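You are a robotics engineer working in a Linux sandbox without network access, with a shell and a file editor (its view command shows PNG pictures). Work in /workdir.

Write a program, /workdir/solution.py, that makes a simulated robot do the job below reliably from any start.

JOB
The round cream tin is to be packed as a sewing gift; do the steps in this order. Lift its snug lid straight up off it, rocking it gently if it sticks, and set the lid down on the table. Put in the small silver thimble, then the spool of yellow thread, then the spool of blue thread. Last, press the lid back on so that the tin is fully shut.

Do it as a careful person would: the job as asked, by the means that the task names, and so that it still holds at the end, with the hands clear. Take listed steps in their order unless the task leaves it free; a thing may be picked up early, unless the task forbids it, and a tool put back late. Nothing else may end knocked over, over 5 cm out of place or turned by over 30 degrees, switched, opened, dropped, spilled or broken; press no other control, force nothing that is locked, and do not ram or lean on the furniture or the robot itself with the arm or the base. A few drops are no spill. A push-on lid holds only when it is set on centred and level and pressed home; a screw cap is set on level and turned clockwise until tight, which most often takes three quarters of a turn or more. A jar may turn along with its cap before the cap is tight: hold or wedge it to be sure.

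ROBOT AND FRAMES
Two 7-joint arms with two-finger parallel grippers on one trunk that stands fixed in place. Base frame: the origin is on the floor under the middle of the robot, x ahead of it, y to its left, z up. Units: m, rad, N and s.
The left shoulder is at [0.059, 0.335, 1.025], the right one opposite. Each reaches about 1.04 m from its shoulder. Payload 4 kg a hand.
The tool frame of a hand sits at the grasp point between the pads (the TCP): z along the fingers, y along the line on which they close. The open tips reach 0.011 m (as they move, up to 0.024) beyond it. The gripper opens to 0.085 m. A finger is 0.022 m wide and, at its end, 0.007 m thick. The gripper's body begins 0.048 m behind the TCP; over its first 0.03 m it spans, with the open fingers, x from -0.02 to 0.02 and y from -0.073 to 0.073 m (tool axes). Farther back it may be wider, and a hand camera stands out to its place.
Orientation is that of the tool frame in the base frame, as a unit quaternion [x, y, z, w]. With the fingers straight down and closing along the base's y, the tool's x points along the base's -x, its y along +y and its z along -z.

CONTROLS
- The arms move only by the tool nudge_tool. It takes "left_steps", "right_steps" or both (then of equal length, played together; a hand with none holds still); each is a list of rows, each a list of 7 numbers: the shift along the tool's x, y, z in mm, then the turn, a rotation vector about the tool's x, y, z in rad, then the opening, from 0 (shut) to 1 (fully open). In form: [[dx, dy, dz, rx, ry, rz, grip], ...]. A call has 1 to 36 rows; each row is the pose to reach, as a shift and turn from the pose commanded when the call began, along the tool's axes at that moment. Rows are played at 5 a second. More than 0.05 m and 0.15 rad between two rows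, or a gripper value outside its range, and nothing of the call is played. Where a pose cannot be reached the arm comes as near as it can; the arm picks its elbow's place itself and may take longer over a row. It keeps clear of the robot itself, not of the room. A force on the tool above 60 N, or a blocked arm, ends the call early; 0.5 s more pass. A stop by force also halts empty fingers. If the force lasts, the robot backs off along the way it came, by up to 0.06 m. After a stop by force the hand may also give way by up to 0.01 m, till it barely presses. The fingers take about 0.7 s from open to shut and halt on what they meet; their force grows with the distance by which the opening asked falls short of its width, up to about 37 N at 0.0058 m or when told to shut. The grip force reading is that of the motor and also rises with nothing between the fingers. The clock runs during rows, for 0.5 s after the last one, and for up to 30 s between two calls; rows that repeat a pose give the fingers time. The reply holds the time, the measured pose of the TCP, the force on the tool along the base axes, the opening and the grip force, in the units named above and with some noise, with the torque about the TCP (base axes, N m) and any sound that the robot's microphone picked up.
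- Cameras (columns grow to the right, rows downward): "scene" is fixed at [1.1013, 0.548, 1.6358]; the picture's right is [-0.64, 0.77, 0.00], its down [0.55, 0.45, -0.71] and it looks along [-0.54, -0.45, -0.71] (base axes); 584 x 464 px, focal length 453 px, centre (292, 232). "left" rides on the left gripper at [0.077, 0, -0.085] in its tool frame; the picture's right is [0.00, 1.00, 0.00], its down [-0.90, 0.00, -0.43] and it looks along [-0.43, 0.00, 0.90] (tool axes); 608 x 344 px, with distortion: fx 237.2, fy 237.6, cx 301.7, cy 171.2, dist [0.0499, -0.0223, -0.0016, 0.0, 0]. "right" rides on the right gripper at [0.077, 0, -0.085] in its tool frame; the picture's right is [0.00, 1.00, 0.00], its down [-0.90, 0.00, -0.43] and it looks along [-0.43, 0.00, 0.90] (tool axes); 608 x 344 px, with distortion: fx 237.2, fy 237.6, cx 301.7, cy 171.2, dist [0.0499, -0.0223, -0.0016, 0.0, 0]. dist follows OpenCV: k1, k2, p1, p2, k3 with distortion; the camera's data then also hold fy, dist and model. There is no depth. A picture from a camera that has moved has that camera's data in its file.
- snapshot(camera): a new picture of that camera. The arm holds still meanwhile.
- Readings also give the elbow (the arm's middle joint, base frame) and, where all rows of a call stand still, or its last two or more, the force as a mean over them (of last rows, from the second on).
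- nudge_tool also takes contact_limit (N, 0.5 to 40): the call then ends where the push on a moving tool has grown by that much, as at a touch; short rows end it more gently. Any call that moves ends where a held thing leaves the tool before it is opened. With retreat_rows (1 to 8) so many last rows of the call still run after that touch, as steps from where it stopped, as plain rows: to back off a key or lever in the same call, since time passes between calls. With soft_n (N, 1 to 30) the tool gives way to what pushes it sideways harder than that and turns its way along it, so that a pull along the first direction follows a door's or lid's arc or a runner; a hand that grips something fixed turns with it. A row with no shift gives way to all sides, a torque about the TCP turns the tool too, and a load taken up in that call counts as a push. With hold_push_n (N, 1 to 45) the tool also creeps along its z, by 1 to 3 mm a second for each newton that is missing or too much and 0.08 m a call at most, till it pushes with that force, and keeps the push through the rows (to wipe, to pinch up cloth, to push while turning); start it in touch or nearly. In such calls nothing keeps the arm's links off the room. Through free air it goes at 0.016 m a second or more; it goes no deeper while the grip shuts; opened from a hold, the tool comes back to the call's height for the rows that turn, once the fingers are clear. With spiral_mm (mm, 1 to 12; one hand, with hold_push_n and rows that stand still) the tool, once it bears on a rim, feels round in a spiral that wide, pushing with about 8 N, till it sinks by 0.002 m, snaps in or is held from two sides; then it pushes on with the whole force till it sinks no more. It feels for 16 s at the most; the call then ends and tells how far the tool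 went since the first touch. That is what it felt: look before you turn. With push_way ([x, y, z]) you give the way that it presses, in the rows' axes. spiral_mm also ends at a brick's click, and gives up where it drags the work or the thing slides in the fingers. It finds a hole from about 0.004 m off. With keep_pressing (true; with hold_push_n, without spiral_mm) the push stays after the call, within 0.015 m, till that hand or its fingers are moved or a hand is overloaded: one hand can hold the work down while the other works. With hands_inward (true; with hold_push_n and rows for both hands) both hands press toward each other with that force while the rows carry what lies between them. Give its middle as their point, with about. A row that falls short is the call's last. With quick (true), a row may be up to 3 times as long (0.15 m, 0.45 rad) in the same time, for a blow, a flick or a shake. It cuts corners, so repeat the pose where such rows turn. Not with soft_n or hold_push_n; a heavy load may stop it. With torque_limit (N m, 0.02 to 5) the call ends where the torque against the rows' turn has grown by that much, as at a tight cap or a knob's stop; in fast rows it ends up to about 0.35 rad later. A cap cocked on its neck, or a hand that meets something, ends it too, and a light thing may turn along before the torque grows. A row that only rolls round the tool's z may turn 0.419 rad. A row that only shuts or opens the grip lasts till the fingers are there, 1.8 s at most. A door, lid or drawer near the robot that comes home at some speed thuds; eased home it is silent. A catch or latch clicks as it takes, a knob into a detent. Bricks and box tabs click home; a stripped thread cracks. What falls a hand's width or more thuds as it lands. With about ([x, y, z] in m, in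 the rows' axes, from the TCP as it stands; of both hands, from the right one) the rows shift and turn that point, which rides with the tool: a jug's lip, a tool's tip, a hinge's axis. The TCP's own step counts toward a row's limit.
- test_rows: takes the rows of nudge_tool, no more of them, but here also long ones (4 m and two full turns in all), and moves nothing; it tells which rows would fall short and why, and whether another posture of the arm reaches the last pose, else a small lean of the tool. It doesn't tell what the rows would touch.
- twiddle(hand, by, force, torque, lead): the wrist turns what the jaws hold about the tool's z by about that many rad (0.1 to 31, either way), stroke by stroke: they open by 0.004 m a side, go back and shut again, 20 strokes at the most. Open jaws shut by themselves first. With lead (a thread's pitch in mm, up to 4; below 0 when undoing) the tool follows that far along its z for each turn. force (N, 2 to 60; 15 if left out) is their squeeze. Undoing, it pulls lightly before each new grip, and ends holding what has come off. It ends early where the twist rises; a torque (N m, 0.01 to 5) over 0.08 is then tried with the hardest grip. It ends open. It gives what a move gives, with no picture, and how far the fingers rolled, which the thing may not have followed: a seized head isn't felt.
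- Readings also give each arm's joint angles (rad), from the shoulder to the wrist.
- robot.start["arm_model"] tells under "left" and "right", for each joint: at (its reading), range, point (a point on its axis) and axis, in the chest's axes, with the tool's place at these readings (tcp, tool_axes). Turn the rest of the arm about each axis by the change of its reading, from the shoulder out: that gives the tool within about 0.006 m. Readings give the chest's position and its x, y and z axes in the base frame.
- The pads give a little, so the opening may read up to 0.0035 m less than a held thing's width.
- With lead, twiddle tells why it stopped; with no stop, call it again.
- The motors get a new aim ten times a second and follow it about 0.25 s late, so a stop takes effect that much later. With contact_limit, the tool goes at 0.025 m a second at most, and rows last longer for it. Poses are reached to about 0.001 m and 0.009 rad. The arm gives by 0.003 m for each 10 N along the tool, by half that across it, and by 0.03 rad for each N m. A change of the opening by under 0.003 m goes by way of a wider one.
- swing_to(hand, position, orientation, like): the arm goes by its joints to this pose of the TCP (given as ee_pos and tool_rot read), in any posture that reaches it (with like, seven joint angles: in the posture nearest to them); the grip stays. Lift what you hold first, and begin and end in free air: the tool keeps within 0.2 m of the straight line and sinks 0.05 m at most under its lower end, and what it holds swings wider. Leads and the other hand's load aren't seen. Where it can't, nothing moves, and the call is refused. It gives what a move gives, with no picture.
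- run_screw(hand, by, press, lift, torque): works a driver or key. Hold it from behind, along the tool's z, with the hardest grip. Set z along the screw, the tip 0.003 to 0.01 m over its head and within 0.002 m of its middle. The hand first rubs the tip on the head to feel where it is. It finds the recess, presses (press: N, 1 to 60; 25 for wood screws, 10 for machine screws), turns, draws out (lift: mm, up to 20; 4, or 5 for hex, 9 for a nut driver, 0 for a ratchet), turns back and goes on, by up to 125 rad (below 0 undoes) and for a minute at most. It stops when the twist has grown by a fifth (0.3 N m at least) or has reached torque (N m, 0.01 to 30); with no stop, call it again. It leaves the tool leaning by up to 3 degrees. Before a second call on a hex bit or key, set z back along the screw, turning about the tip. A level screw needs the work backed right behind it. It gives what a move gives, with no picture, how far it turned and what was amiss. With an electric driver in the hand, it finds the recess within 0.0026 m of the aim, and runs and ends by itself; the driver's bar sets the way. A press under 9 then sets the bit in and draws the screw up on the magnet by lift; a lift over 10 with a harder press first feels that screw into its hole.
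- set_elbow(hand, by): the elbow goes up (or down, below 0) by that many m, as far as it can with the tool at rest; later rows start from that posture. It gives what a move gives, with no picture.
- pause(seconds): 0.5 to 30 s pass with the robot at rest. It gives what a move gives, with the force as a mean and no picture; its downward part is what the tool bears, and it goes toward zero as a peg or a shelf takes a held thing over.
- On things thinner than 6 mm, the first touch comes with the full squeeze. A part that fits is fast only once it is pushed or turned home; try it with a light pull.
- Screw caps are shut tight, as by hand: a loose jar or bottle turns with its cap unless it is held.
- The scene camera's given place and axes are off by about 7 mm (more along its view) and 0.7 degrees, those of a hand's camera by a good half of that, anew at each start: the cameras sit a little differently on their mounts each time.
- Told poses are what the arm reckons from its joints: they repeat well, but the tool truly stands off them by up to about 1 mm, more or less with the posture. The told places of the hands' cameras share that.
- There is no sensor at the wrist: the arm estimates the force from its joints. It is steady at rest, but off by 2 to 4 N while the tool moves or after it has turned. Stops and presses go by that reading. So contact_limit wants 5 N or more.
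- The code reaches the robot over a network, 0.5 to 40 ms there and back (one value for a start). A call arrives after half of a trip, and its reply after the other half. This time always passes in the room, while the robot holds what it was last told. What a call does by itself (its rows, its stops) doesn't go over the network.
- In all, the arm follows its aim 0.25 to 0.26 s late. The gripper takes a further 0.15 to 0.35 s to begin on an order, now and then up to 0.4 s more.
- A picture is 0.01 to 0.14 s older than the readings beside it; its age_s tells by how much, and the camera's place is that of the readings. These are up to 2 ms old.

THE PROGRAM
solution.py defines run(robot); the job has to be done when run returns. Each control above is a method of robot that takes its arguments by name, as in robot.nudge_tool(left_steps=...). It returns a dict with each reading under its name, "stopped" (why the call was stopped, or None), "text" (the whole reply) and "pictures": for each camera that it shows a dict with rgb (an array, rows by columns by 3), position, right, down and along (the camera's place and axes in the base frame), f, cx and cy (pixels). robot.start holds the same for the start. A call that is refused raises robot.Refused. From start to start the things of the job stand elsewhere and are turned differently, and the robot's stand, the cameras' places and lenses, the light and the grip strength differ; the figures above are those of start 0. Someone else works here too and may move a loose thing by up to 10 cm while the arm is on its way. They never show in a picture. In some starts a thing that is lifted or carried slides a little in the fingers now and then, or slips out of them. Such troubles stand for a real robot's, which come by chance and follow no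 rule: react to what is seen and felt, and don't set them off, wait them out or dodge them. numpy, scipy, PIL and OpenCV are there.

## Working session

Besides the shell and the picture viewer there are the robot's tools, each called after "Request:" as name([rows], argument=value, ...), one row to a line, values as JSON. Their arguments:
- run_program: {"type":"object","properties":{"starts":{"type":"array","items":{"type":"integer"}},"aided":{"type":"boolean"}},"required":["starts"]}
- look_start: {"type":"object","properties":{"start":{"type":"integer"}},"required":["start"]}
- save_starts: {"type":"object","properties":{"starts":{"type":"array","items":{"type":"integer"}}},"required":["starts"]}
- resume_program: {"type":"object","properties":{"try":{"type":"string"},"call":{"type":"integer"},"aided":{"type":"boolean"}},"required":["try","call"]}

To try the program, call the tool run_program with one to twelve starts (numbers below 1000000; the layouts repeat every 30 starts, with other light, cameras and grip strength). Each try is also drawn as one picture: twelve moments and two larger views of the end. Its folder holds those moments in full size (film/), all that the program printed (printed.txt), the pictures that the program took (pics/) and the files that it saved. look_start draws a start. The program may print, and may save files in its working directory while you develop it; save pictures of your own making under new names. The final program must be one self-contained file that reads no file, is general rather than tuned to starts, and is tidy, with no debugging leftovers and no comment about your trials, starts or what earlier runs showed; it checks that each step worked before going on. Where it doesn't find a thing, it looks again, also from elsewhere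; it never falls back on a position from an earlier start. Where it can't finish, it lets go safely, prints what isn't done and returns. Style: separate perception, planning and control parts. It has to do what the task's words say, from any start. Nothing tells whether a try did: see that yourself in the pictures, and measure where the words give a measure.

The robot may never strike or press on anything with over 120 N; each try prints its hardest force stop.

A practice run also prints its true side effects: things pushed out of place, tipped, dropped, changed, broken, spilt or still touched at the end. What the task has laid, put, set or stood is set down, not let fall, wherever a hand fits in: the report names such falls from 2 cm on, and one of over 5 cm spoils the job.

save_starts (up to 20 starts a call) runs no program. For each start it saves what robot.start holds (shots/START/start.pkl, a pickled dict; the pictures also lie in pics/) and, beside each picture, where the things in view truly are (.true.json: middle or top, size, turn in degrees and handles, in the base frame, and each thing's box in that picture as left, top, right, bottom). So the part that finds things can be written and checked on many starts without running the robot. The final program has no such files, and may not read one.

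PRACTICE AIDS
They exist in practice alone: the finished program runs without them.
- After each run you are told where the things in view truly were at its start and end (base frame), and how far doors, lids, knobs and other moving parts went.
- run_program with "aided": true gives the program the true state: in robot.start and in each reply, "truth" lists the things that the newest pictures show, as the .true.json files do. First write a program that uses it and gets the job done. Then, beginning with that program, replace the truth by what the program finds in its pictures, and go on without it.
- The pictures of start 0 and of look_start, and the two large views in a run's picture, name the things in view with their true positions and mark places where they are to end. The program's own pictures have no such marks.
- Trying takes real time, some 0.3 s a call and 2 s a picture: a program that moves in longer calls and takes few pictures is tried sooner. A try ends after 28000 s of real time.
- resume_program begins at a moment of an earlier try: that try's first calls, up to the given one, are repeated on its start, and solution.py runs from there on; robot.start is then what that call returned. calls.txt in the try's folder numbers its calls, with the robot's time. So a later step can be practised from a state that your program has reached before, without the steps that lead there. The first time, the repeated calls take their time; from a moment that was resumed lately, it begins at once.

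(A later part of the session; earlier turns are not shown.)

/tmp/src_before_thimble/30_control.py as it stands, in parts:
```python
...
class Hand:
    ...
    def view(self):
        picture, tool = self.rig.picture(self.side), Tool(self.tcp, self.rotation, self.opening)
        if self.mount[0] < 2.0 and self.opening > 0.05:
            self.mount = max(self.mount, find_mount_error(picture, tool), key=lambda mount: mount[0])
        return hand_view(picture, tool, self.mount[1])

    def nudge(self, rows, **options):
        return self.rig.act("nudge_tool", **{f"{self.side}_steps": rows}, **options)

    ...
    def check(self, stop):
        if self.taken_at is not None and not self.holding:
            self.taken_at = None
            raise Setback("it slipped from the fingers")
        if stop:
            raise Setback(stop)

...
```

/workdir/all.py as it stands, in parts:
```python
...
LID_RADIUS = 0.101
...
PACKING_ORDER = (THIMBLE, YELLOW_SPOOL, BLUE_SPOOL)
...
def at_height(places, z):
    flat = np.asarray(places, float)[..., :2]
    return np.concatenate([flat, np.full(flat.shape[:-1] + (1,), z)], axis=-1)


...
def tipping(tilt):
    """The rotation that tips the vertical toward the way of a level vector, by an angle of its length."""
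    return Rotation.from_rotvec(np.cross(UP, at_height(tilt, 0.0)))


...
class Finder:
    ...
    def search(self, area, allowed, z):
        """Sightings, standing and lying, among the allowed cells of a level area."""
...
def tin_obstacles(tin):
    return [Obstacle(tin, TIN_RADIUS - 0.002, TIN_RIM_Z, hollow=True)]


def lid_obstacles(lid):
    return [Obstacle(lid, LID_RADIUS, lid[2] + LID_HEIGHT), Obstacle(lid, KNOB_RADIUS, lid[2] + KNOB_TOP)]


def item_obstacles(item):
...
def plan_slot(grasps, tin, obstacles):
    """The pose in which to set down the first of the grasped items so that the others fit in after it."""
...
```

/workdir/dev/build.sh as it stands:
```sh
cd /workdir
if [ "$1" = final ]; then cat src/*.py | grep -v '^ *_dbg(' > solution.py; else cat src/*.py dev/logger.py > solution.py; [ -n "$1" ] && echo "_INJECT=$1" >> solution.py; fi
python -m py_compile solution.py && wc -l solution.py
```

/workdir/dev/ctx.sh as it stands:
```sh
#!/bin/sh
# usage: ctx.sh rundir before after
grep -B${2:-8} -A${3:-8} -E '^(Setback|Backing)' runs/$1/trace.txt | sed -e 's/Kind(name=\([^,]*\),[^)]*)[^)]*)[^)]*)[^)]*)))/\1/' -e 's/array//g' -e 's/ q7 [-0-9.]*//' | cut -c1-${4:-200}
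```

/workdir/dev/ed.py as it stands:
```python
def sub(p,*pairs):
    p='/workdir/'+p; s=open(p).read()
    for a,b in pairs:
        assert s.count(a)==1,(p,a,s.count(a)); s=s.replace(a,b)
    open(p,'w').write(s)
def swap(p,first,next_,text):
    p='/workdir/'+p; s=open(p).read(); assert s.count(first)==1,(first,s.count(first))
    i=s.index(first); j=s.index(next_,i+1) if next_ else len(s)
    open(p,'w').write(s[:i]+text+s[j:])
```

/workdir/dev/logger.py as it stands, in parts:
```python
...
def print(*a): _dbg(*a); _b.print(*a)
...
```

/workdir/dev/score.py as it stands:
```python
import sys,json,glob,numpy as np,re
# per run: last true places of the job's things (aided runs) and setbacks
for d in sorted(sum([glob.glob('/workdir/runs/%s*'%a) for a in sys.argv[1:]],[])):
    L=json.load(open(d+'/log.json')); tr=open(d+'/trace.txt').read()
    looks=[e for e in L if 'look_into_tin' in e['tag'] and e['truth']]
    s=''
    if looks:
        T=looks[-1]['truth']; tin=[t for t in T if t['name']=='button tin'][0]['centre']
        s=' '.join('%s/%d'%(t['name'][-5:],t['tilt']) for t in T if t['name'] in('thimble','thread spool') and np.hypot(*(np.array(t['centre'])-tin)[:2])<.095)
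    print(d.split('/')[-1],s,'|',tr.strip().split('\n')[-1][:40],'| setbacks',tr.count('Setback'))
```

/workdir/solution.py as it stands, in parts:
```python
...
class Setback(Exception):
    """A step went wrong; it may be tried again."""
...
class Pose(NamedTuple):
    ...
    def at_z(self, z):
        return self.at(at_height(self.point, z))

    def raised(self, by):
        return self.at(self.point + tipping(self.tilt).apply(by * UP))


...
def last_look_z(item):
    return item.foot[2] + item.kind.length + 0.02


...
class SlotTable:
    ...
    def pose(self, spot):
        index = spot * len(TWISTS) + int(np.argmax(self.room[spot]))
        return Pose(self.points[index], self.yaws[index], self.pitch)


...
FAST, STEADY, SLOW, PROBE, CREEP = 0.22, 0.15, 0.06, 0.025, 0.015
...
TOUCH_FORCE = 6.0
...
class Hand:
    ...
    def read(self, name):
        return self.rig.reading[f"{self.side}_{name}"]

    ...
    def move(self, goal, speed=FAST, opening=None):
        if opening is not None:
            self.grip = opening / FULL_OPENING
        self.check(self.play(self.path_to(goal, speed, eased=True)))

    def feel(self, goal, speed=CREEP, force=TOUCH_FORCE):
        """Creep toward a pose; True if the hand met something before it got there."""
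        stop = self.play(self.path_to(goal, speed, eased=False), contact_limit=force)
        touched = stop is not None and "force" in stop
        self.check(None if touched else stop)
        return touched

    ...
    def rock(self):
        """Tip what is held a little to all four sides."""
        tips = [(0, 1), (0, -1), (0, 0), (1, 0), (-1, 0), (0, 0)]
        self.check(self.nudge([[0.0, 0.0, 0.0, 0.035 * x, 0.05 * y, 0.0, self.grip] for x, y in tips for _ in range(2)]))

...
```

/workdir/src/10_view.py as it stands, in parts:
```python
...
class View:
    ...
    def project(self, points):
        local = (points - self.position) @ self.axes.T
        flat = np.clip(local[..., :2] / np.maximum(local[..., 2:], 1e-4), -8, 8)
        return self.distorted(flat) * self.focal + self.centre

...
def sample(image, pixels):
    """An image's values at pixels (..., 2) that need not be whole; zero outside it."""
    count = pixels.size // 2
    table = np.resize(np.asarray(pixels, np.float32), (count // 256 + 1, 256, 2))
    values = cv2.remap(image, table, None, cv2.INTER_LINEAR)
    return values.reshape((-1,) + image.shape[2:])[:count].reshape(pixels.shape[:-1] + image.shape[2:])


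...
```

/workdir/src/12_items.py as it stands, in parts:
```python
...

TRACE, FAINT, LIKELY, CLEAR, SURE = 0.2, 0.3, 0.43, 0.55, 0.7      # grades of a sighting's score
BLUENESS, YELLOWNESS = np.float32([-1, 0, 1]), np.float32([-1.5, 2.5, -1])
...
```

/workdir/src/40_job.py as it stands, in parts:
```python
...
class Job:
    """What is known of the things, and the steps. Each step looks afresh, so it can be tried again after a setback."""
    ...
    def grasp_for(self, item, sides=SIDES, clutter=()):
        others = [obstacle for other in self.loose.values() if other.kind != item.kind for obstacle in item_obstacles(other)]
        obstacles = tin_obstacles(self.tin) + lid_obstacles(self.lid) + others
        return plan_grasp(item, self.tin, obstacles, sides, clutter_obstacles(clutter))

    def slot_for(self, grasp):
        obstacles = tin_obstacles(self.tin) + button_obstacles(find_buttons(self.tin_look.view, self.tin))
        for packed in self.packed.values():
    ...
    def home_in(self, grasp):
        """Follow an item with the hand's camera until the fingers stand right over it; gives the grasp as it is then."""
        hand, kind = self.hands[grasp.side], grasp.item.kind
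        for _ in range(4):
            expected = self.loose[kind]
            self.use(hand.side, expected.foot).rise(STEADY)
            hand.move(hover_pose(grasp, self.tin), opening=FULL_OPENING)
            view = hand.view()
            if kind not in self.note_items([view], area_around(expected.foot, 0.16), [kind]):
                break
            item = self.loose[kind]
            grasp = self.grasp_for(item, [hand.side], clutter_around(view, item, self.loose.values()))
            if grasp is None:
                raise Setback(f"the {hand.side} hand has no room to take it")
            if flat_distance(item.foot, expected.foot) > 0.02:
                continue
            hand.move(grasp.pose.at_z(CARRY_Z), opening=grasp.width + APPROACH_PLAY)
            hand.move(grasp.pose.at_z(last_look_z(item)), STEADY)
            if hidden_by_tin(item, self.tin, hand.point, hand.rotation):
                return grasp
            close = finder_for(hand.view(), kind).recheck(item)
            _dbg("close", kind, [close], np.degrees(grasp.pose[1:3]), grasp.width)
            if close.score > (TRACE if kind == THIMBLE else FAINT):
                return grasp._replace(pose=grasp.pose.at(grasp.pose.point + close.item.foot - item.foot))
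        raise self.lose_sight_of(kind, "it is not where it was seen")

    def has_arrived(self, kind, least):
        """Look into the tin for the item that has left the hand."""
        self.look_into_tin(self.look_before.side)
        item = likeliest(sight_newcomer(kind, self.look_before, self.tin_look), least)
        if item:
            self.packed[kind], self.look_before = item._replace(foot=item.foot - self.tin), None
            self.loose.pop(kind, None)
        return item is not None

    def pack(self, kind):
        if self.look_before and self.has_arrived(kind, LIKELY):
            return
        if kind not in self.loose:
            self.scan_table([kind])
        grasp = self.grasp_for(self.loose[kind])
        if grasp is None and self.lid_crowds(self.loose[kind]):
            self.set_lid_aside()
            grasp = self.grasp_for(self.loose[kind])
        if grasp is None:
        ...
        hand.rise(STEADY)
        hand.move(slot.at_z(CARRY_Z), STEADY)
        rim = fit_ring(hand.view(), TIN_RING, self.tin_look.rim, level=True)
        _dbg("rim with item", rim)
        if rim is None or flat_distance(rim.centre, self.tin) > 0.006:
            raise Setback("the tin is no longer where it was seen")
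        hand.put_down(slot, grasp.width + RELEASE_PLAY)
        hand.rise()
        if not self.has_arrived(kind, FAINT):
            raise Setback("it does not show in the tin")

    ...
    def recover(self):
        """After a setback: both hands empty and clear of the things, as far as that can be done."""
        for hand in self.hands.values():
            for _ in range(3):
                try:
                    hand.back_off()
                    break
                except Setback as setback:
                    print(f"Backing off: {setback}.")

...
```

```bash
cd /workdir && cat >> dev/t_new.py <<'E'
    print(k,'false, none new',[(round(float(r[2]),2),r[3]) for r in sorted([r for r in rows if r[0]==k and r[1] is None],key=lambda r:-r[2])[:6]],sum(r[0]==k and r[1] is None for r in rows))
E
export OMP_NUM_THREADS=1; python dev/t_new.py 011 012 013 017 018 021 | grep -v "false \["; sh dev/ctx.sh 018_start106 2 40 150 | grep -E "newcomer|Setb|INJ|held thing|sight thim"| head -30
```

```text
thimble true [(0.46, '018_106/127_right'), (0.48, '018_106/123_left'), (0.51, '018_112/073_left'), (0.6, '018_100/070_left'), (0.63, '021_103/069_left'), (0.65, '017_17/052_left')]
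thimble false, none new [(0.27, '018_111/145_left'), (0.26, '018_112/143_right'), (0.21, '011_15/046_left'), (0.17, '018_108/149_left'), (0.15, '018_108/044_left'), (0.14, '018_108/082_left')] 59
yellow spool true [(0.55, '011_23/106_right'), (0.56, '017_23/094_right'), (0.57, '018_112/166_right'), (0.58, '021_104/118_right'), (0.58, '018_106/168_right'), (0.63, '021_103/112_right')]
yellow spool false, none new [(0.21, '018_111/145_left'), (0.15, '018_112/143_right'), (0.15, '011_15/046_left'), (0.13, '018_100/046_left'), (0.1, '018_108/149_left'), (0.1, '018_108/082_left')] 59
INJECT drop at 107
  #35 59.1  move<pack L [0.4579, 0.1611, 0.9312] F [-0.4, 0.5, -1.6] o 0.0 the held thing left the tool   thimble[0.632, 0.224, 0.788]/96
Setback in 'put in the thimble': it slipped from the fingers.
newcomer thimble [0.439, 0.096]=0.08
sight thimble [0.278, 0.7]L0.0=0.34 [0.627, 0.228]L3.5=0.34
sight thimble [0.339, -0.507]=0.14 [0.472, -0.68]L0.1=0.04
sight thimble [0.628, 0.225]L4.0=0.37 [0.336, 0.497]=0.18
sight thimble [0.334, -0.389]L0.0=0.24 [0.358, -0.243]L0.1=0.16
sight thimble [0.375, 0.729]L0.1=0.33 [0.374, 0.608]=0.22
sight thimble [0.571, -0.607]L1.3=0.13 [0.485, -0.685]=0.11
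sight thimble [0.316, -0.353]L0.1=0.42 [0.322, 0.202]L3.1=0.35
Setback in 'put in the thimble': it is not where it was seen.
newcomer thimble [0.424, 0.039]=0.07
sight thimble [0.631, 0.224]L3.8=0.30 [0.358, 0.581]L3.0=0.26
sight thimble [0.357, -0.591]=0.07 [0.452, -0.678]L-0.1=0.04
sight thimble [0.674, 0.149]L4.3=0.21 [0.336, 0.5]=0.17
sight thimble [0.358, -0.245]L0.0=0.16 [0.32, -0.155]=0.10
sight thimble [0.629, 0.227]L3.5=0.35 [0.372, 0.728]=0.30
sight thimble [0.571, -0.606]L1.3=0.13 [0.484, -0.686]=0.12
INJECT drop at 75
  #120 224.9  move<pack R [0.4752, -0.0349, 0.9296] F [1.3, -0.8, 0.3] o 0.0 the held thing left the tool   spool[0.497, 0.033, 0.798]/90
Setback in 'put in the yellow spool': it slipped from the fingers.
newcomer yellow spool [0.496, 0.032]L4.5=0.73 [0.512, 0.016]=0.25
newcomer blue spool [0.452, 0.013]=0.75 [0.423, -0.0]L3.7=0.27
INJECT drop at 166
  #150 284.4  move<carry_lid<seat_lid R [0.485, -0.123, 0.9315] F [-1.0, 0.1, -2.5] o 0.0 the held thing left the tool   lid[0.487, -0.149, 0.797]/0
Setback in 'press the lid on': it slipped from the fingers.
```

```bash
cd /workdir && cat > dev/moved.py <<'E'
import sys,re,glob,numpy as np
for f in sorted(sum([glob.glob('/workdir/runs/%s*/trace.txt'%a) for a in sys.argv[1:]],[])):
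    seen={}; inj=0
    for l in open(f):
        if 'INJECT' in l: inj=1
        if 'stopped in row' in l and 'left the tool' in l: print(f.split('/')[-2],'SLIP',re.sub(r' F .* tool','',l.strip())[:120]); inj=1
        hand=re.search(r' [LR] (\[.*?\])',l)
        for n,c,t in re.findall(r' (\w+)(\[[-0-9., ]+\])/(\d+)',l):
            c=np.array(eval(c)); old=seen.setdefault(n,[])
            if old and n!='button' and not inj and c[2]<.83 and min(np.hypot(*(c-o)[:2]) for o in old)>.012 and not re.search('put_down|survey|overviews|stand_by',l) and not(n=='spool' and (len(old)<2 or c[0]>seen['tin'][0][0]+.2)): print(f.split('/')[-2],'MOVED',n,c,re.sub(r' F .*','',l.strip())[:80])
            old.append(c)
E
python dev/moved.py 0
```

```text
008_start17 MOVED spool [ 0.608 -0.275  0.801] #52 49.5  move R [0.5822, -0.333, 0.8568]
008_start4 SLIP #60 64.9  move R [0.6316, -0.2895, 0.9174]   spool[0.664, -0.342, 0.794]/90
009_start26 MOVED spool [ 0.607 -0.184  0.801] #52 56.2  move R [0.6913, -0.1551, 0.8555]
009_start26 MOVED spool [ 0.589 -0.152  0.8  ] #64 66.8  move R [0.6075, -0.1845, 0.9193]
009_start26 SLIP #106 107.2  move L [0.64, 0.3013, 0.8436]
009_start34 MOVED thimble [0.769 0.205 0.791] #30 37.0  move L [0.7412, 0.1414, 0.8358]
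011_start15 SLIP #35 63.1  move<pack L [0.6075, 0.1064, 0.93] ['heard: thud']  thimble[0.596, 0.212, 0.788]/96
011_start15 SLIP #82 141.1  move<rise<carry_lid R [0.6313, -0.4937, 0.9248]   lid[0.63, -0.499, 0.797]/0
011_start16 MOVED spool [ 0.602 -0.181  0.801] #48 85.1  move<home_in<pack R [0.5453, -0.1125, 0.8561]
011_start4 SLIP #53 95.8  move<pack R [0.6297, -0.2344, 0.9314]   spool[0.658, -0.246, 0.794]/90
017_start113 MOVED spool [ 0.355 -0.145  0.801] #47 78.6  move<home_in<pack R [0.3358, -0.081, 0.8554]
017_start115 MOVED spool [ 0.443 -0.215  0.801] #48 81.5  move<home_in<pack R [0.3629, -0.1683, 0.8557]
017_start15 SLIP #70 127.2  move<pack R [0.6641, -0.1711, 0.9305] ['heard: thud']  spool[0.708, -0.287, 0.794]/90
017_start15 SLIP #101 177.2  move<rise<carry_lid R [0.6331, -0.6356, 0.8951]   lid[0.632, -0.636, 0.797]/0
018_start101 MOVED thimble [0.548 0.377 0.791] #28 46.2  move<home_in<pack L [0.5314, 0.4587, 0.8353]
018_start101 SLIP #136 229.8  move<rise<carry_lid L [0.6401, 0.275, 0.9316]
019_start117 MOVED thimble [0.776 0.357 0.788] #54 81.0  set_fingers<_collect L [0.7504, 0.3255, 0.854]
019_start117 MOVED thimble [0.462 0.207 0.589] #92 134.2  set_fingers<_collect L [0.5676, 0.2022, 0.8618]
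019_start117 MOVED thimble [0.473 0.19  0.008] #93 136.7  move<_collect L [0.5754, 0.2026, 0.9318]
020_start118 MOVED thimble [0.638 0.179 0.791] #73 122.4  set_fingers<_collect L [0.6142, 0.2008, 0.8487]
020_start118 MOVED thimble [0.54  0.19  0.791] #85 145.6  move<_collect L [0.6379, 0.1793, 0.8358]
020_start118 MOVED thimble [0.67  0.217 0.804] #106 186.5  set_fingers<_collect L [0.6692, 0.2365, 0.8514]
020_start118 MOVED thimble [0.566 0.194 0.788] #126 220.5  set_fingers<_collect L [0.5877, 0.2014, 0.8461]
020_start119 MOVED thimble [0.552 0.248 0.788] #54 89.5  set_fingers<_collect L [0.5645, 0.2583, 0.8137]
020_start120 MOVED thimble [0.697 0.416 0.788] #35 56.3  set_fingers<_collect L [0.7339, 0.3917, 0.8542]
020_start120 MOVED thimble [0.752 0.331 0.803] #55 91.1  set_fingers<_collect L [0.7398, 0.3158, 0.8487]
020_start120 MOVED thimble [0.84  0.22  0.791] #75 123.9  set_fingers<_collect L [0.7734, 0.2149, 0.8489]
020_start120 MOVED thimble [0.66  0.498 0.791] #93 157.1  set_fingers<_collect L [0.6334, 0.503, 0.8188]
020_start120 MOVED thimble [0.572 0.513 0.791] #104 175.9  move<_collect L [0.6594, 0.4981, 0.8358]
020_start120 MOVED thimble [0.575 0.202 0.788] #111 192.6  set_fingers<_collect L [0.598, 0.2592, 0.8538]
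020_start121 MOVED thimble [0.608 0.293 0.788] #53 89.2  set_fingers<_collect L [0.612, 0.3239, 0.8484]
020_start121 MOVED thimble [0.622 0.34  0.804] #73 121.8  set_fingers<_collect L [0.6363, 0.3948, 0.8488]
020_start121 MOVED thimble [0.618 0.399 0.806] #93 153.3  set_fingers<_collect L [0.6009, 0.4044, 0.849]
020_start121 MOVED thimble [0.738 0.484 0.792] #113 187.2  set_fingers<_collect L [0.6872, 0.4739, 0.8486]
020_start121 MOVED thimble [0.729 0.573 0.788] #114 188.7  move<_collect L [0.6876, 0.4728, 0.9314]
020_start121 MOVED thimble [0.74  0.465 0.788] #133 218.5  set_fingers<_collect L [0.756, 0.4392, 0.8493]
020_start122 MOVED thimble [0.62  0.36  0.788] #34 59.9  set_fingers<_collect L [0.62, 0.3847, 0.819]
020_start122 MOVED thimble [0.799 0.303 0.788] #54 96.7  set_fingers<_collect L [0.7901, 0.2884, 0.8151]
020_start123 MOVED thimble [0.571 0.184 0.788] #34 55.2  set_fingers<_collect L [0.574, 0.2014, 0.8197]
020_start124 MOVED thimble [0.722 0.074 0.788] #33 55.0  set_fingers<_collect L [0.6399, 0.1665, 0.8536]
020_start125 MOVED thimble [0.604 0.255 0.791] #26 40.6  move<_collect L [0.676, 0.2548, 0.8356]
020_start125 MOVED thimble [0.511 0.357 0.791] #33 57.3  set_fingers<_collect L [0.5754, 0.3742, 0.8542]
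020_start125 MOVED thimble [0.412 0.437 0.008] #34 60.8  move<_collect L [0.5839, 0.3678, 0.9315]
020_start126 MOVED thimble [0.707 0.181 0.791] #33 54.9  set_fingers<_collect L [0.6832, 0.2285, 0.8538]
020_start126 MOVED thimble [0.603 0.352 0.803] #51 87.0  set_fingers<_collect L [0.6283, 0.3259, 0.8537]
020_start126 MOVED thimble [0.676 0.38  0.804] #71 119.9  set_fingers<_collect L [0.6774, 0.3561, 0.8488]
020_start126 MOVED thimble [0.575 0.465 0.791] #91 149.5  set_fingers<_collect L [0.6451, 0.4047, 0.8487]
020_start126 MOVED thimble [0.732 0.166 0.791] #109 182.9  set_fingers<_collect L [0.7094, 0.1926, 0.8535]
020_start126 MOVED thimble [0.773 0.437 0.788] #127 217.3  set_fingers<_collect L [0.7603, 0.4253, 0.8188]
020_start127 MOVED thimble [0.568 0.166 0.788] #33 55.8  set_fingers<_collect L [0.6166, 0.2103, 0.8535]
020_start127 MOVED thimble [0.574 0.225 0.788] #47 82.9  move<_collect L [0.5675, 0.1677, 0.836]
020_start128 MOVED thimble [0.612 0.447 0.791] #27 43.6  move<_collect L [0.6525, 0.3826, 0.8356]
020_start128 MOVED thimble [0.607 0.46  0.792] #29 47.1  feel<pick<_collect L [0.6238, 0.4286, 0.8185]
020_start128 MOVED thimble [0.685 0.286 0.788] #47 78.6  set_fingers<_collect L [0.7104, 0.267, 0.8162]
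020_start128 MOVED thimble [0.754 0.331 0.788] #87 143.6  set_fingers<_collect L [0.7716, 0.336, 0.8112]
020_start129 MOVED thimble [0.603 0.259 0.788] #33 55.2  set_fingers<_collect L [0.6296, 0.2288, 0.819]
020_start129 MOVED thimble [0.847 0.281 0.792] #54 92.1  move<_collect L [0.8054, 0.3087, 0.9304]
```

```bash
cd /workdir && python - <<'E'
import sys; sys.path.insert(0,'dev')
from ed import *
sub('src/12_items.py',("0.2, 0.3, 0.43, 0.55, 0.7 ","0.2, 0.33, 0.43, 0.55, 0.7"))
sub('src/40_job.py',("def has_arrived(self, kind, least):","def has_arrived(self, kind):"),("self.look_before, self.tin_look), least)","self.look_before, self.tin_look), FAINT)"),
("self.has_arrived(kind, LIKELY)","self.has_arrived(kind)"),("self.has_arrived(kind, FAINT)","self.has_arrived(kind)"),
('''as far as that can be done."""\n''','''as far as that can be done."""\n        self.tin_look = None\n'''),
('''            hand.move(grasp.pose.at_z(last_look_z(item)), STEADY)
''','''            if hand.feel(grasp.pose.at_z(last_look_z(item)), PROBE, 2 * TOUCH_FORCE):
                raise Setback("the hand met something on its way down")
'''))
E
sh dev/build.sh; cat >> solution.py <<'E'
_ts=tin_stayed; _n=[0]
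def tin_stayed(*a):
    _n[0]+=1
    return _ts(*a) and _n[0]>1
_wl=Job.work_lid_loose
def _w(self,hand,watcher,before):
    hand.move(hand.taken_at.raised(0.002), CREEP); hand.rock(); _wl(self,hand,watcher,before)
Job.work_lid_loose=_w
_pk=Job.pack; _c=[0]
def _p(self,kind):
    _c[0]+=1
    if _c[0]==2: self.tin=self.tin+[0.04,-0.08,0]; self.lid=self.lid+[-0.03,0.09,0]
    _pk(self,kind)
Job.pack=_p
E
```

```text
1691 solution.py
```

Request:
run_program(starts=[130], aided=true)

```text
start 130: the program ran to its end; ended at 203 s after 112 calls; force stops 0; side effects: none; picture: runs/022_start130/film.png
truly, at the start (base frame, m): button tin middle [0.64, 0.0, 0.822], turned -90.0 degrees; thimble middle [0.518, 0.428, 0.791], turned 93.0 degrees; thread spool middle [0.694, -0.148, 0.801], turned -156.0 degrees; thread spool middle [0.602, -0.293, 0.801], turned 36.0 degrees; lid middle [0.64, 0.0, 0.868], turned -90.0 degrees
truly, at the end (base frame, m): button tin middle [0.64, 0.0, 0.822], turned -90.0 degrees; lid middle [0.64, 0.0, 0.868], turned -91.0 degrees; white dish middle [0.84, 0.26, 0.79], turned -90.0 degrees
The tin is packed and shut.
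```

```bash
cd /workdir && grep -v "^sight\|snap" runs/022_start130/trace.txt | sed -e 's/ q7 [-0-9.]*//' -e 's/ button\[[^/]*\/0//g' | cut -c1-190 | sed -n 8,50p
```

```text
  #11 16.0  set_fingers<pick<take_lid L [0.6394, 0.0005, 0.8946] F [-0.5, -0.2, 1.3] o 0.0213   
  #12 17.3  move<_w<set_lid_aside L [0.6393, 0.0003, 0.8959] F [0.9, -0.5, -1.8] o 0.0213  ['heard: pop']  lid[0.64, 0.0, 0.869]/0
  #13 20.3  rock<_w<set_lid_aside L [0.6395, 0.0002, 0.8962] F [1.3, 0.1, -3.5] o 0.0213   
  #14 22.0  move<work_lid_loose<_w L [0.6397, 0.0002, 0.9028] F [0.4, 0.5, -3.3] o 0.0213    lid[0.641, 0.0, 0.876]/0
stayed 0.9725703 1.0
  #16 23.8  move<work_lid_loose<_w L [0.6396, 0.0001, 0.8968] F [0.1, -0.3, -2.1] o 0.0213    lid[0.64, 0.0, 0.87]/0
  #17 26.8  rock<work_lid_loose<_w L [0.6397, 0.0001, 0.897] F [-1.0, 0.0, -1.8] o 0.0213    lid[0.64, 0.0, 0.87]/1
  #18 28.5  move<work_lid_loose<_w L [0.6397, 0.0004, 0.9029] F [-0.2, 0.8, -3.9] o 0.0213    lid[0.64, 0.0, 0.876]/1
stayed 0.97128433 1.0
  #20 30.7  move<work_lid_loose<_w L [0.6398, 0.0002, 0.9144] F [-0.1, 0.7, -3.3] o 0.0213    lid[0.64, 0.0, 0.888]/1
  #21 32.2  move<rise<carry_lid L [0.6394, 0.0007, 0.9307] F [-0.1, -0.6, -3.7] o 0.0213    lid[0.64, 0.0, 0.904]/1
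  #22 35.1  move<carry_lid<set_lid_aside L [0.6603, 0.2474, 0.9311] F [1.0, 0.4, -1.4] o 0.0213    lid[0.661, 0.247, 0.904]/0 spool[1.03, 0.26, 0.801]/0
  #23 37.9  move<put_down<set_lid_aside L [0.6599, 0.2481, 0.8436] F [1.6, -0.2, -1.2] o 0.0213    lid[0.661, 0.248, 0.817]/0
  #24 40.3  feel<put_down<set_lid_aside L [0.6599, 0.2472, 0.8234] F [-1.4, -0.4, 0.8] o 0.0213 stopped in row 10 (left hand): TOUCH   lid[0.661, 0.247, 0.797]/0
  #25 41.4  set_fingers<put_down<set_lid_aside L [0.6599, 0.2471, 0.8234] F [-1.1, -0.3, -0.2] o 0.0447   
  #26 43.4  move<rise<set_lid_aside L [0.6596, 0.2479, 0.9313] F [-0.6, -0.3, -1.8] o 0.0447   
  #27 44.7  move<look_down_on<look_at_lid L [0.6602, 0.2479, 0.9545] F [0.6, -0.4, -2.4] o 0.0848   
ring lid c[0.6597, 0.2481, 0.7966] s[-0.0, -0.006] sup1.00
  #29 47.1  move<look_down_on<look_into_tin L [0.6398, 0.0007, 0.9543] F [-0.5, 1.1, -1.3] o 0.0848   
ring open tin c[0.6401, 0.0002, 0.8657] s[0.003, -0.012] sup0.94
  #31 50.5  move<home_in<pack L [0.5168, 0.43, 0.9313] F [0.5, -0.8, -0.1] o 0.0848   
  #33 56.3 cpu1.3 move<home_in<pack L [0.5176, 0.4287, 0.9309] F [3.2, -1.6, 0.6] o 0.0377   
  #34 60.6  feel<home_in<pack L [0.5176, 0.4281, 0.8356] F [-1.0, -0.6, 0.0] o 0.0377   
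close thimble [0.516, 0.427]=0.49 [146.7668   0.    ] 0.018
slot [-0.018  0.009  0.018] [105.0507   0.    ]
  #36 62.7  feel<pick<pack L [0.5161, 0.4273, 0.8078] F [0.2, -0.3, -0.2] o 0.0377   
  #37 63.8  set_fingers<pick<pack L [0.516, 0.4273, 0.8078] F [0.2, -0.2, -0.1] o 0.0172    thimble[0.517, 0.427, 0.791]/0
  #38 65.9  move<rise<pack L [0.5161, 0.4276, 0.9315] F [0.0, 0.3, -1.6] o 0.0172    thimble[0.518, 0.427, 0.915]/0
  #39 70.1  move<pack<_p L [0.6224, 0.0094, 0.931] F [-0.4, 1.6, 0.6] o 0.0172    thimble[0.623, 0.008, 0.914]/0
rim with item c[0.6386, 0.0005, 0.8653] s[0.003, -0.012] sup0.91
  #41 73.1  move<put_down<pack L [0.6217, 0.0094, 0.8322] F [-0.2, 0.5, 2.1] o 0.0172    thimble[0.622, 0.008, 0.815]/0
  #42 75.8  feel<put_down<pack L [0.6225, 0.0087, 0.812] F [-0.8, 0.9, -2.6] o 0.0172 stopped in row 11 (left hand): TOUCH   thimble[0.623, 0.008, 0.795]/0
  #43 76.9  set_fingers<put_down<pack L [0.6225, 0.0087, 0.8119] F [-0.8, 0.9, -3.1] o 0.0268   
  #44 80.0  move<rise<pack L [0.6221, 0.0098, 0.9307] F [-1.4, -0.5, -3.2] o 0.0268   
  #45 84.6  move<look_down_on<look_into_tin L [0.64, 0.0008, 0.954] F [-3.5, 1.7, -3.6] o 0.0853   
ring open tin c[0.6399, 0.0002, 0.8655] s[0.003, -0.013] sup0.94
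newcomer thimble [0.624, 0.009]=0.89
  #47 87.3  move<stand_by<use L [0.5566, 0.2316, 1.0632] F [-2.7, -0.2, -4.8] o 0.0853   
  #48 89.9  move<look_down_on<look_into_tin R [0.6794, -0.0796, 0.9533] F [-1.3, -0.7, 0.4] o 0.0853   
ring open tin c[0.6399, 0.0003, 0.8669] s[0.023, -0.009] sup0.88
  #50 91.6  move<stand_by<use L [0.557, 0.3108, 1.0632] F [-2.9, 0.3, -3.3] o 0.0853   
  #51 93.4  move<look_down_on<look_into_tin R [0.6393, -0.0001, 0.9555] F [-1.2, 0.2, 0.6] o 0.0853   
ring open tin c[0.6391, 0.0011, 0.8643] s[0.006, -0.022] sup0.97
```

```bash
cd /workdir && sh dev/build.sh final && awk 'length>120{print FILENAME":"FNR": "$0}' src/*.py; python - <<'E'
import ast,re,collections
s=open('/workdir/solution.py').read(); t=ast.parse(s)
cnt=collections.Counter(re.findall(r'\w+',s))
for n in ast.walk(t):
    if isinstance(n,(ast.FunctionDef,ast.ClassDef)) and cnt[n.name]<2: print('unused',n.name)
    if isinstance(n,ast.Name) and isinstance(n.ctx,ast.Store) and cnt[n.id]<2: print('unused',n.id)
    if isinstance(n,ast.Attribute) and isinstance(n.ctx,ast.Store) and cnt[n.attr]<2: print('unused',n.attr)
    if isinstance(n,ast.alias) and cnt[(n.asname or n.name)]<2: print('unused',n.name)
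    if isinstance(n,ast.FunctionDef):
        loads={x.id for x in ast.walk(n) if isinstance(x,ast.Name) and isinstance(x.ctx,ast.Load)}
        for v in {x.id for x in ast.walk(n) if isinstance(x,ast.Name) and isinstance(x.ctx,ast.Store)}|{a.arg for a in n.args.args}:
            if v not in loads and v not in('_','self'): print('local',n.name,v)
E
grep -n "^ *#" solution.py
```

```text
1611 solution.py
src/10_view.py:65:     sections = [(0.011, [(gap, tip - 0.002), (gap + 0.007, tip - 0.002), (gap + 0.007, tip - 0.038), (gap, tip - 0.038)]),
src/11_round.py:109:     stances = [(angle, TABLE_Z + LID_RADIUS * np.sin(angle) + LID_EDGE * np.cos(angle)) for angle in (0.2, 0.38, 0.55, 0.72)]
src/11_round.py:114:             inside, outside = (sample(tone, view.project(at_height(places, z)[:, None] + share * tipping(tilt).apply(ways)))
src/30_control.py:172:         self.check(self.nudge([[0.0, 0.0, 0.0, 0.035 * x, 0.05 * y, 0.0, self.grip] for x, y in tips for _ in range(2)]))
src/40_job.py:279:         others = [obstacle for other in self.loose.values() if other.kind != item.kind for obstacle in item_obstacles(other)]
src/40_job.py:287:         later = [self.grasp_for(self.loose[kind]) for kind in PACKING_ORDER[len(self.packed) + 1:] if kind in self.loose]
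src/40_job.py:295:         """Follow an item with the hand's camera until the fingers stand right over it; gives the grasp as it is then."""
local cues drafts
13:# =============================================================================
14:# Dimensions (m, rad)
15:# =============================================================================
27:# A lid's place is the middle of its lower edge; its heights count from there.
106:# =============================================================================
107:# Perception: cameras
108:# =============================================================================
261:# =============================================================================
262:# Perception: tin and lid
263:# =============================================================================
418:# =============================================================================
419:# Perception: thimble and spools
420:# =============================================================================
639:# =============================================================================
640:# Perception: free room on the table and in the tin
641:# =============================================================================
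710:# =============================================================================
711:# Planning
712:# =============================================================================
1005:    # The table's near edge can be faint against the floor, so the lid stays about as far in as the tin.
1035:# =============================================================================
1036:# Control: one hand
1037:# =============================================================================
1224:# =============================================================================
1225:# Control: the job
1226:# =============================================================================
1250:    # ---- Looking -------------------------------------------------------------
1357:    # ---- The lid -------------------------------------------------------------
1494:    # ---- Thimble and spools --------------------------------------------------
1578:    # ---- Running the steps ---------------------------------------------------
```

```bash
cd /workdir && python - <<'E'
import sys; sys.path.insert(0,'dev')
from ed import *
sub('src/10_view.py',("    sections = [(0.011, [(gap, tip - 0.002), (gap + 0.007, tip - 0.002), (gap + 0.007, tip - 0.038), (gap, tip - 0.038)]),","    sections = [(0.011, [(gap, tip - 0.002), (gap + 0.007, tip - 0.002), (gap + 0.007, tip - 0.038),\n                         (gap, tip - 0.038)]),"))
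sub('src/11_round.py',("LID_EDGE * np.cos(angle)) for angle in","LID_EDGE * np.cos(angle))\n               for angle in"),
('''            inside, outside = (sample(tone, view.project(at_height(places, z)[:, None] + share * tipping(tilt).apply(ways)))
                               for share in (LID_RADIUS - 0.012, LID_RADIUS + 0.012))''','''            spokes = tipping(tilt).apply(ways)
            inside, outside = (sample(tone, view.project(at_height(places, z)[:, None] + radius * spokes))
                               for radius in (LID_RADIUS - 0.012, LID_RADIUS + 0.012))'''))
sub('src/30_control.py',('''        self.check(self.nudge([[0.0, 0.0, 0.0, 0.035 * x, 0.05 * y, 0.0, self.grip] for x, y in tips for _ in range(2)]))''','''        rows = [[0.0, 0.0, 0.0, 0.035 * x, 0.05 * y, 0.0, self.grip] for x, y in tips for _ in range(2)]
        self.check(self.nudge(rows))'''))
sub('src/40_job.py',('''        others = [obstacle for other in self.loose.values() if other.kind != item.kind for obstacle in item_obstacles(other)]
        obstacles = tin_obstacles(self.tin) + lid_obstacles(self.lid) + others
''','''        obstacles = tin_obstacles(self.tin) + lid_obstacles(self.lid)
        for other in self.loose.values():
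            if other.kind != item.kind:
                obstacles += item_obstacles(other)
'''),('''        later = [self.grasp_for(self.loose[kind]) for kind in PACKING_ORDER[len(self.packed) + 1:] if kind in self.loose]
        return plan_slot([grasp, *filter(None, later)], self.tin, obstacles)''','''        later = [self.loose[kind] for kind in PACKING_ORDER[len(self.packed) + 1:] if kind in self.loose]
        return plan_slot([grasp, *filter(None, map(self.grasp_for, later))], self.tin, obstacles)'''),
("until the fingers stand right over it; gives the grasp as it is then.","until the fingers stand right over it; gives the final grasp."))
E
sh dev/build.sh
```

```text
1697 solution.py
```

Request:
run_program(starts=[131,132,133,134,135,136,137,138,139,140,141,142], aided=true)

```text
start 131: the program ran to its end; ended at 194 s after 107 calls; force stops 0; side effects: none; picture: runs/023_start131/film.png
truly, at the start (base frame, m): button tin middle [0.64, 0.05, 0.822], turned -90.0 degrees; thimble middle [0.532, 0.459, 0.791], turned -128.0 degrees; thread spool middle [0.54, -0.283, 0.801], turned -130.0 degrees; thread spool middle [0.709, -0.173, 0.801], turned -87.0 degrees; lid middle [0.64, 0.05, 0.868], turned -90.0 degrees
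truly, at the end (base frame, m): button tin middle [0.64, 0.05, 0.822], turned -90.0 degrees; lid middle [0.64, 0.05, 0.868], turned -90.0 degrees; white dish middle [0.84, 0.31, 0.79], turned -90.0 degrees
The tin is packed and shut.

start 132: the program ran to its end; ended at 192 s after 107 calls; force stops 0; side effects: none; picture: runs/023_start132/film.png
truly, at the start (base frame, m): button tin middle [0.64, 0.0, 0.822], turned -90.0 degrees; thimble middle [0.738, 0.297, 0.791], turned 130.0 degrees; thread spool middle [0.515, -0.217, 0.801], turned -145.0 degrees; thread spool middle [0.634, -0.462, 0.801], turned 143.0 degrees; lid middle [0.64, 0.0, 0.868], turned -90.0 degrees
truly, at the end (base frame, m): button tin middle [0.64, 0.0, 0.822], turned -90.0 degrees; lid middle [0.64, 0.0, 0.868], turned -90.0 degrees; white dish middle [0.84, 0.26, 0.79], turned -90.0 degrees
truly, parts that move: chain-nose pliers grip turns from 21 (shut) to 0 (open) degrees: 20.8 at the start, 20.8 to 20.8 on the way, 20.8 at the end
The tin is packed and shut.

start 133: the program ran to its end; ended at 182 s after 99 calls; force stops 0; side effects: none; picture: runs/023_start133/film.png
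truly, at the start (base frame, m): button tin middle [0.64, 0.05, 0.822], turned -90.0 degrees; thimble middle [0.594, 0.476, 0.791], turned -167.0 degrees; thread spool middle [0.616, -0.091, 0.801], turned -32.0 degrees; thread spool middle [0.554, -0.124, 0.801], turned -42.0 degrees; lid middle [0.64, 0.05, 0.868], turned -90.0 degrees
truly, at the end (base frame, m): button tin middle [0.64, 0.05, 0.822], turned -90.0 degrees; lid middle [0.64, 0.05, 0.868], turned -90.0 degrees; white dish middle [0.84, 0.31, 0.79], turned -90.0 degrees
The tin is packed and shut.

start 134: the program ran to its end; ended at 175 s after 99 calls; force stops 0; side effects: none; picture: runs/023_start134/film.png
truly, at the start (base frame, m): button tin middle [0.64, 0.05, 0.822], turned -90.0 degrees; thimble middle [0.64, 0.216, 0.791], turned 103.0 degrees; thread spool middle [0.652, -0.322, 0.801], turned 112.0 degrees; thread spool middle [0.513, -0.339, 0.801], turned -82.0 degrees; lid middle [0.64, 0.05, 0.868], turned -90.0 degrees
truly, at the end (base frame, m): button tin middle [0.64, 0.05, 0.822], turned -90.0 degrees; lid middle [0.64, 0.05, 0.868], turned -90.0 degrees; white dish middle [0.84, 0.31, 0.79], turned -90.0 degrees
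truly, parts that move: chain-nose pliers grip turns from 17 (shut) to 0 (open) degrees: 17 at the start, 17 to 17 on the way, 17 at the end
The tin is packed and shut.

start 135: the program ran to its end; ended at 207 s after 113 calls; force stops 0; side effects: none; picture: runs/023_start135/film.png
truly, at the start (base frame, m): button tin middle [0.64, 0.0, 0.822], turned -90.0 degrees; thimble middle [0.585, 0.29, 0.791], turned 10.0 degrees; thread spool middle [0.7, -0.273, 0.801], turned 31.0 degrees; thread spool middle [0.723, -0.358, 0.801], turned 108.0 degrees; lid middle [0.64, 0.0, 0.868], turned -90.0 degrees
truly, at the end (base frame, m): button tin middle [0.64, 0.0, 0.822], turned -90.0 degrees; thimble middle [0.621, 0.009, 0.795], turned 105.0 degrees; thread spool middle [0.621, -0.037, 0.805], turned -82.0 degrees; thread spool middle [0.585, -0.014, 0.798], turned -74.0 degrees; lid middle [0.64, 0.0, 0.868], turned -91.0 degrees; white dish middle [0.84, 0.26, 0.79], turned -90.0 degrees; button middle [0.685, 0.03, 0.786], turned -57.0 degrees
truly, parts that move: chain-nose pliers grip turns from 17 (shut) to 0 (open) degrees: 17 at the start, 17 to 17 on the way, 17 at the end; chain-nose pliers grip turns from 21 (shut) to 0 (open) degrees: 20.8 at the start, 20.8 to 20.8 on the way, 20.8 at the end; chain-nose pliers grip turns from 17 (shut) to 0 (open) degrees: 17 at the start, 17 to 17 on the way, 17 at the end; chain-nose pliers grip turns from 21 (shut) to 0 (open) degrees: 20.8 at the start, 20.8 to 20.8 on the way, 20.8 at the end
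Setback in 'put in the blue spool': it slipped from the fingers.
The tin is packed and shut.

start 136: the program ran to its end; ended at 172 s after 99 calls; force stops 0; side effects: none; picture: runs/023_start136/film.png
truly, at the start (base frame, m): button tin middle [0.49, 0.05, 0.822], turned -90.0 degrees; thimble middle [0.425, 0.392, 0.791], turned 133.0 degrees; thread spool middle [0.547, -0.111, 0.801], turned -19.0 degrees; thread spool middle [0.472, -0.412, 0.801], turned -54.0 degrees; lid middle [0.49, 0.05, 0.868], turned -90.0 degrees; spare crest button middle [0.665, 0.11, 0.785], turned 40.0 degrees; spare crest button middle [0.68, 0.15, 0.785], turned -70.0 degrees; spare crest button middle [0.735, 0.16, 0.785], turned -150.0 degrees; white dish middle [0.69, 0.31, 0.79], turned -90.0 degrees
truly, at the end (base frame, m): button tin middle [0.49, 0.05, 0.822], turned -90.0 degrees; thimble middle [0.47, 0.059, 0.795], turned -135.0 degrees; thread spool middle [0.471, 0.024, 0.805], turned -63.0 degrees; thread spool middle [0.506, 0.049, 0.805], turned -17.0 degrees; lid middle [0.49, 0.05, 0.868], turned -90.0 degrees; white dish middle [0.69, 0.31, 0.79], turned -90.0 degrees; button middle [0.535, 0.08, 0.786], turned -57.0 degrees
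truly, parts that move: chain-nose pliers grip turns from 17 (shut) to 0 (open) degrees: 17 at the start, 17 to 17 on the way, 17 at the end; chain-nose pliers grip turns from 21 (shut) to 0 (open) degrees: 20.8 at the start, 20.8 to 20.8 on the way, 20.8 at the end
The tin is packed and shut.

start 137: the program ran to its end; ended at 199 s after 112 calls; force stops 0; side effects: none; picture: runs/023_start137/film.png
truly, at the start (base frame, m): button tin middle [0.64, 0.1, 0.822], turned -90.0 degrees; thimble middle [0.608, 0.322, 0.791], turned 163.0 degrees; thread spool middle [0.584, -0.333, 0.801], turned 83.0 degrees; thread spool middle [0.701, -0.035, 0.801], turned -79.0 degrees; lid middle [0.64, 0.1, 0.868], turned -90.0 degrees
truly, at the end (base frame, m): button tin middle [0.64, 0.1, 0.822], turned -90.0 degrees; lid middle [0.64, 0.1, 0.868], turned -89.0 degrees; white dish middle [0.84, 0.36, 0.79], turned -90.0 degrees
truly, parts that move: chain-nose pliers grip turns from 21 (shut) to 0 (open) degrees: 20.8 at the start, 20.8 to 20.8 on the way, 20.8 at the end
Setback in 'put in the blue spool': it is not where it was seen.
The tin is packed and shut.

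start 138: the program ran to its end; ended at 175 s after 101 calls; force stops 0; side effects: none; picture: runs/023_start138/film.png
truly, at the start (base frame, m): button tin middle [0.64, 0.05, 0.822], turned -90.0 degrees; thimble middle [0.526, 0.183, 0.791], turned 29.0 degrees; thread spool middle [0.598, -0.089, 0.801], turned 121.0 degrees; thread spool middle [0.718, -0.257, 0.801], turned -107.0 degrees; lid middle [0.64, 0.05, 0.868], turned -90.0 degrees
truly, at the end (base frame, m): button tin middle [0.64, 0.05, 0.822], turned -90.0 degrees; lid middle [0.64, 0.05, 0.868], turned -90.0 degrees; white dish middle [0.84, 0.31, 0.79], turned -90.0 degrees
truly, parts that move: chain-nose pliers grip turns from 17 (shut) to 0 (open) degrees: 17 at the start, 17 to 17 on the way, 17 at the end; chain-nose pliers grip turns from 21 (shut) to 0 (open) degrees: 20.8 at the start, 20.8 to 20.8 on the way, 20.8 at the end; chain-nose pliers grip turns from 21 (shut) to 0 (open) degrees: 20.8 at the start, 20.8 to 20.8 on the way, 20.8 at the end; chain-nose pliers grip turns from 17 (shut) to 0 (open) degrees: 17 at the start, 17 to 17 on the way, 17 at the end
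The tin is packed and shut.

start 139: the program ran to its end; ended at 192 s after 109 calls; force stops 0; side effects: none; picture: runs/023_start139/film.png
truly, at the start (base frame, m): button tin middle [0.64, 0.0, 0.822], turned -90.0 degrees; thimble middle [0.584, 0.385, 0.791], turned 161.0 degrees; thread spool middle [0.715, -0.39, 0.801], turned -99.0 degrees; thread spool middle [0.535, -0.408, 0.801], turned -49.0 degrees; lid middle [0.64, 0.0, 0.868], turned -90.0 degrees
truly, at the end (base frame, m): button tin middle [0.64, 0.0, 0.822], turned -90.0 degrees; lid middle [0.64, 0.0, 0.868], turned -90.0 degrees; white dish middle [0.84, 0.26, 0.79], turned -90.0 degrees
truly, parts that move: chain-nose pliers grip turns from 21 (shut) to 0 (open) degrees: 20.8 at the start, 20.8 to 20.8 on the way, 20.8 at the end; chain-nose pliers grip turns from 21 (shut) to 0 (open) degrees: 20.8 at the start, 20.8 to 20.8 on the way, 20.8 at the end; chain-nose pliers grip turns from 17 (shut) to 0 (open) degrees: 17 at the start, 17 to 17 on the way, 17 at the end
The tin is packed and shut.

start 140: the program ran to its end; ended at 183 s after 99 calls; force stops 0; side effects: none; picture: runs/023_start140/film.png
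truly, at the start (base frame, m): button tin middle [0.64, 0.05, 0.822], turned -90.0 degrees; thimble middle [0.547, 0.342, 0.791], turned -133.0 degrees; thread spool middle [0.514, -0.328, 0.801], turned 110.0 degrees; thread spool middle [0.739, -0.225, 0.801], turned -32.0 degrees; lid middle [0.64, 0.05, 0.868], turned -90.0 degrees
truly, at the end (base frame, m): button tin middle [0.64, 0.05, 0.822], turned -90.0 degrees; lid middle [0.64, 0.05, 0.868], turned -90.0 degrees; white dish middle [0.84, 0.31, 0.79], turned -90.0 degrees
truly, parts that move: chain-nose pliers grip turns from 17 (shut) to 0 (open) degrees: 17 at the start, 17 to 17 on the way, 17 at the end; chain-nose pliers grip turns from 17 (shut) to 0 (open) degrees: 17 at the start, 17 to 17 on the way, 17 at the end; chain-nose pliers grip turns from 21 (shut) to 0 (open) degrees: 20.8 at the start, 20.8 to 20.8 on the way, 20.8 at the end
The tin is packed and shut.

start 141: the program ran to its end; ended at 191 s after 109 calls; force stops 0; side effects: none; picture: runs/023_start141/film.png
truly, at the start (base frame, m): button tin middle [0.69, -0.05, 0.822], turned -90.0 degrees; thimble middle [0.751, 0.4, 0.791], turned 1.0 degrees; thread spool middle [0.715, -0.229, 0.801], turned 101.0 degrees; thread spool middle [0.683, -0.399, 0.801], turned 98.0 degrees; lid middle [0.69, -0.05, 0.868], turned -90.0 degrees
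truly, at the end (base frame, m): button tin middle [0.69, -0.05, 0.822], turned -90.0 degrees; lid middle [0.69, -0.05, 0.868], turned -90.0 degrees; white dish middle [0.89, 0.21, 0.79], turned -90.0 degrees
truly, parts that move: chain-nose pliers grip turns from 21 (shut) to 0 (open) degrees: 20.8 at the start, 20.8 to 20.8 on the way, 20.8 at the end
The tin is packed and shut.

start 142: the program ran to its end; ended at 183 s after 104 calls; force stops 0; side effects: none; picture: runs/023_start142/film.png
truly, at the start (base frame, m): button tin middle [0.69, -0.15, 0.822], turned -90.0 degrees; thimble middle [0.639, 0.311, 0.791], turned -89.0 degrees; thread spool middle [0.679, -0.308, 0.801], turned 13.0 degrees; thread spool middle [0.736, -0.303, 0.801], turned 147.0 degrees
truly, at the end (base frame, m): button tin middle [0.69, -0.15, 0.822], turned -90.0 degrees; thimble middle [0.691, -0.175, 0.795], turned 24.0 degrees; thread spool middle [0.682, -0.13, 0.805], turned 43.0 degrees; thread spool middle [0.646, -0.149, 0.805], turned 177.0 degrees; lid middle [0.69, -0.15, 0.868], turned -90.0 degrees; white dish middle [0.89, 0.11, 0.79], turned -90.0 degrees; button middle [0.735, -0.12, 0.786], turned -57.0 degrees
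truly, parts that move: chain-nose pliers grip turns from 17 (shut) to 0 (open) degrees: 17 at the start, 17 to 17 on the way, 17 at the end; chain-nose pliers grip turns from 21 (shut) to 0 (open) degrees: 20.8 at the start, 20.8 to 20.8 on the way, 20.8 at the end; chain-nose pliers grip turns from 17 (shut) to 0 (open) degrees: 17 at the start, 17 to 17 on the way, 17 at the end; chain-nose pliers grip turns from 21 (shut) to 0 (open) degrees: 20.8 at the start, 20.8 to 20.8 on the way, 20.8 at the end
The tin is packed and shut.
```

```bash
cd /workdir && python dev/score.py 023 | grep -v "imble/0 spool/0 spool/0 | The tin is packed and shut. | setbacks 0"; python dev/moved.py 023
```

```text
023_start135 imble/0 spool/0 spool/90 | The tin is packed and shut. | setbacks 1
023_start137 imble/0 spool/0 spool/0 | The tin is packed and shut. | setbacks 1
023_start131 MOVED spool [ 0.629 -0.248  0.801] #47 91.6  feel<home_in<pack R [0.5398, -0.283, 0.8553]
023_start132 MOVED spool [ 0.567 -0.256  0.801] #47 90.2  feel<home_in<pack R [0.5152, -0.2175, 0.8552]
023_start135 SLIP #69 135.4  move<pack R [0.6888, -0.1736, 0.9312] ['heard: thud']  spool[0.721, -0.311, 0.794]/90
023_start137 MOVED spool [ 0.611 -0.024  0.801] #63 119.5  feel<home_in<pack R [0.7011, -0.0358, 0.8552]
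023_start139 MOVED spool [ 0.74  -0.307  0.801] #47 88.2  feel<home_in<pack R [0.7146, -0.3874, 0.8554]
023_start141 MOVED thimble [0.834 0.365 0.791] #28 48.4  feel<home_in<pack L [0.752, 0.4011, 0.8355]
```

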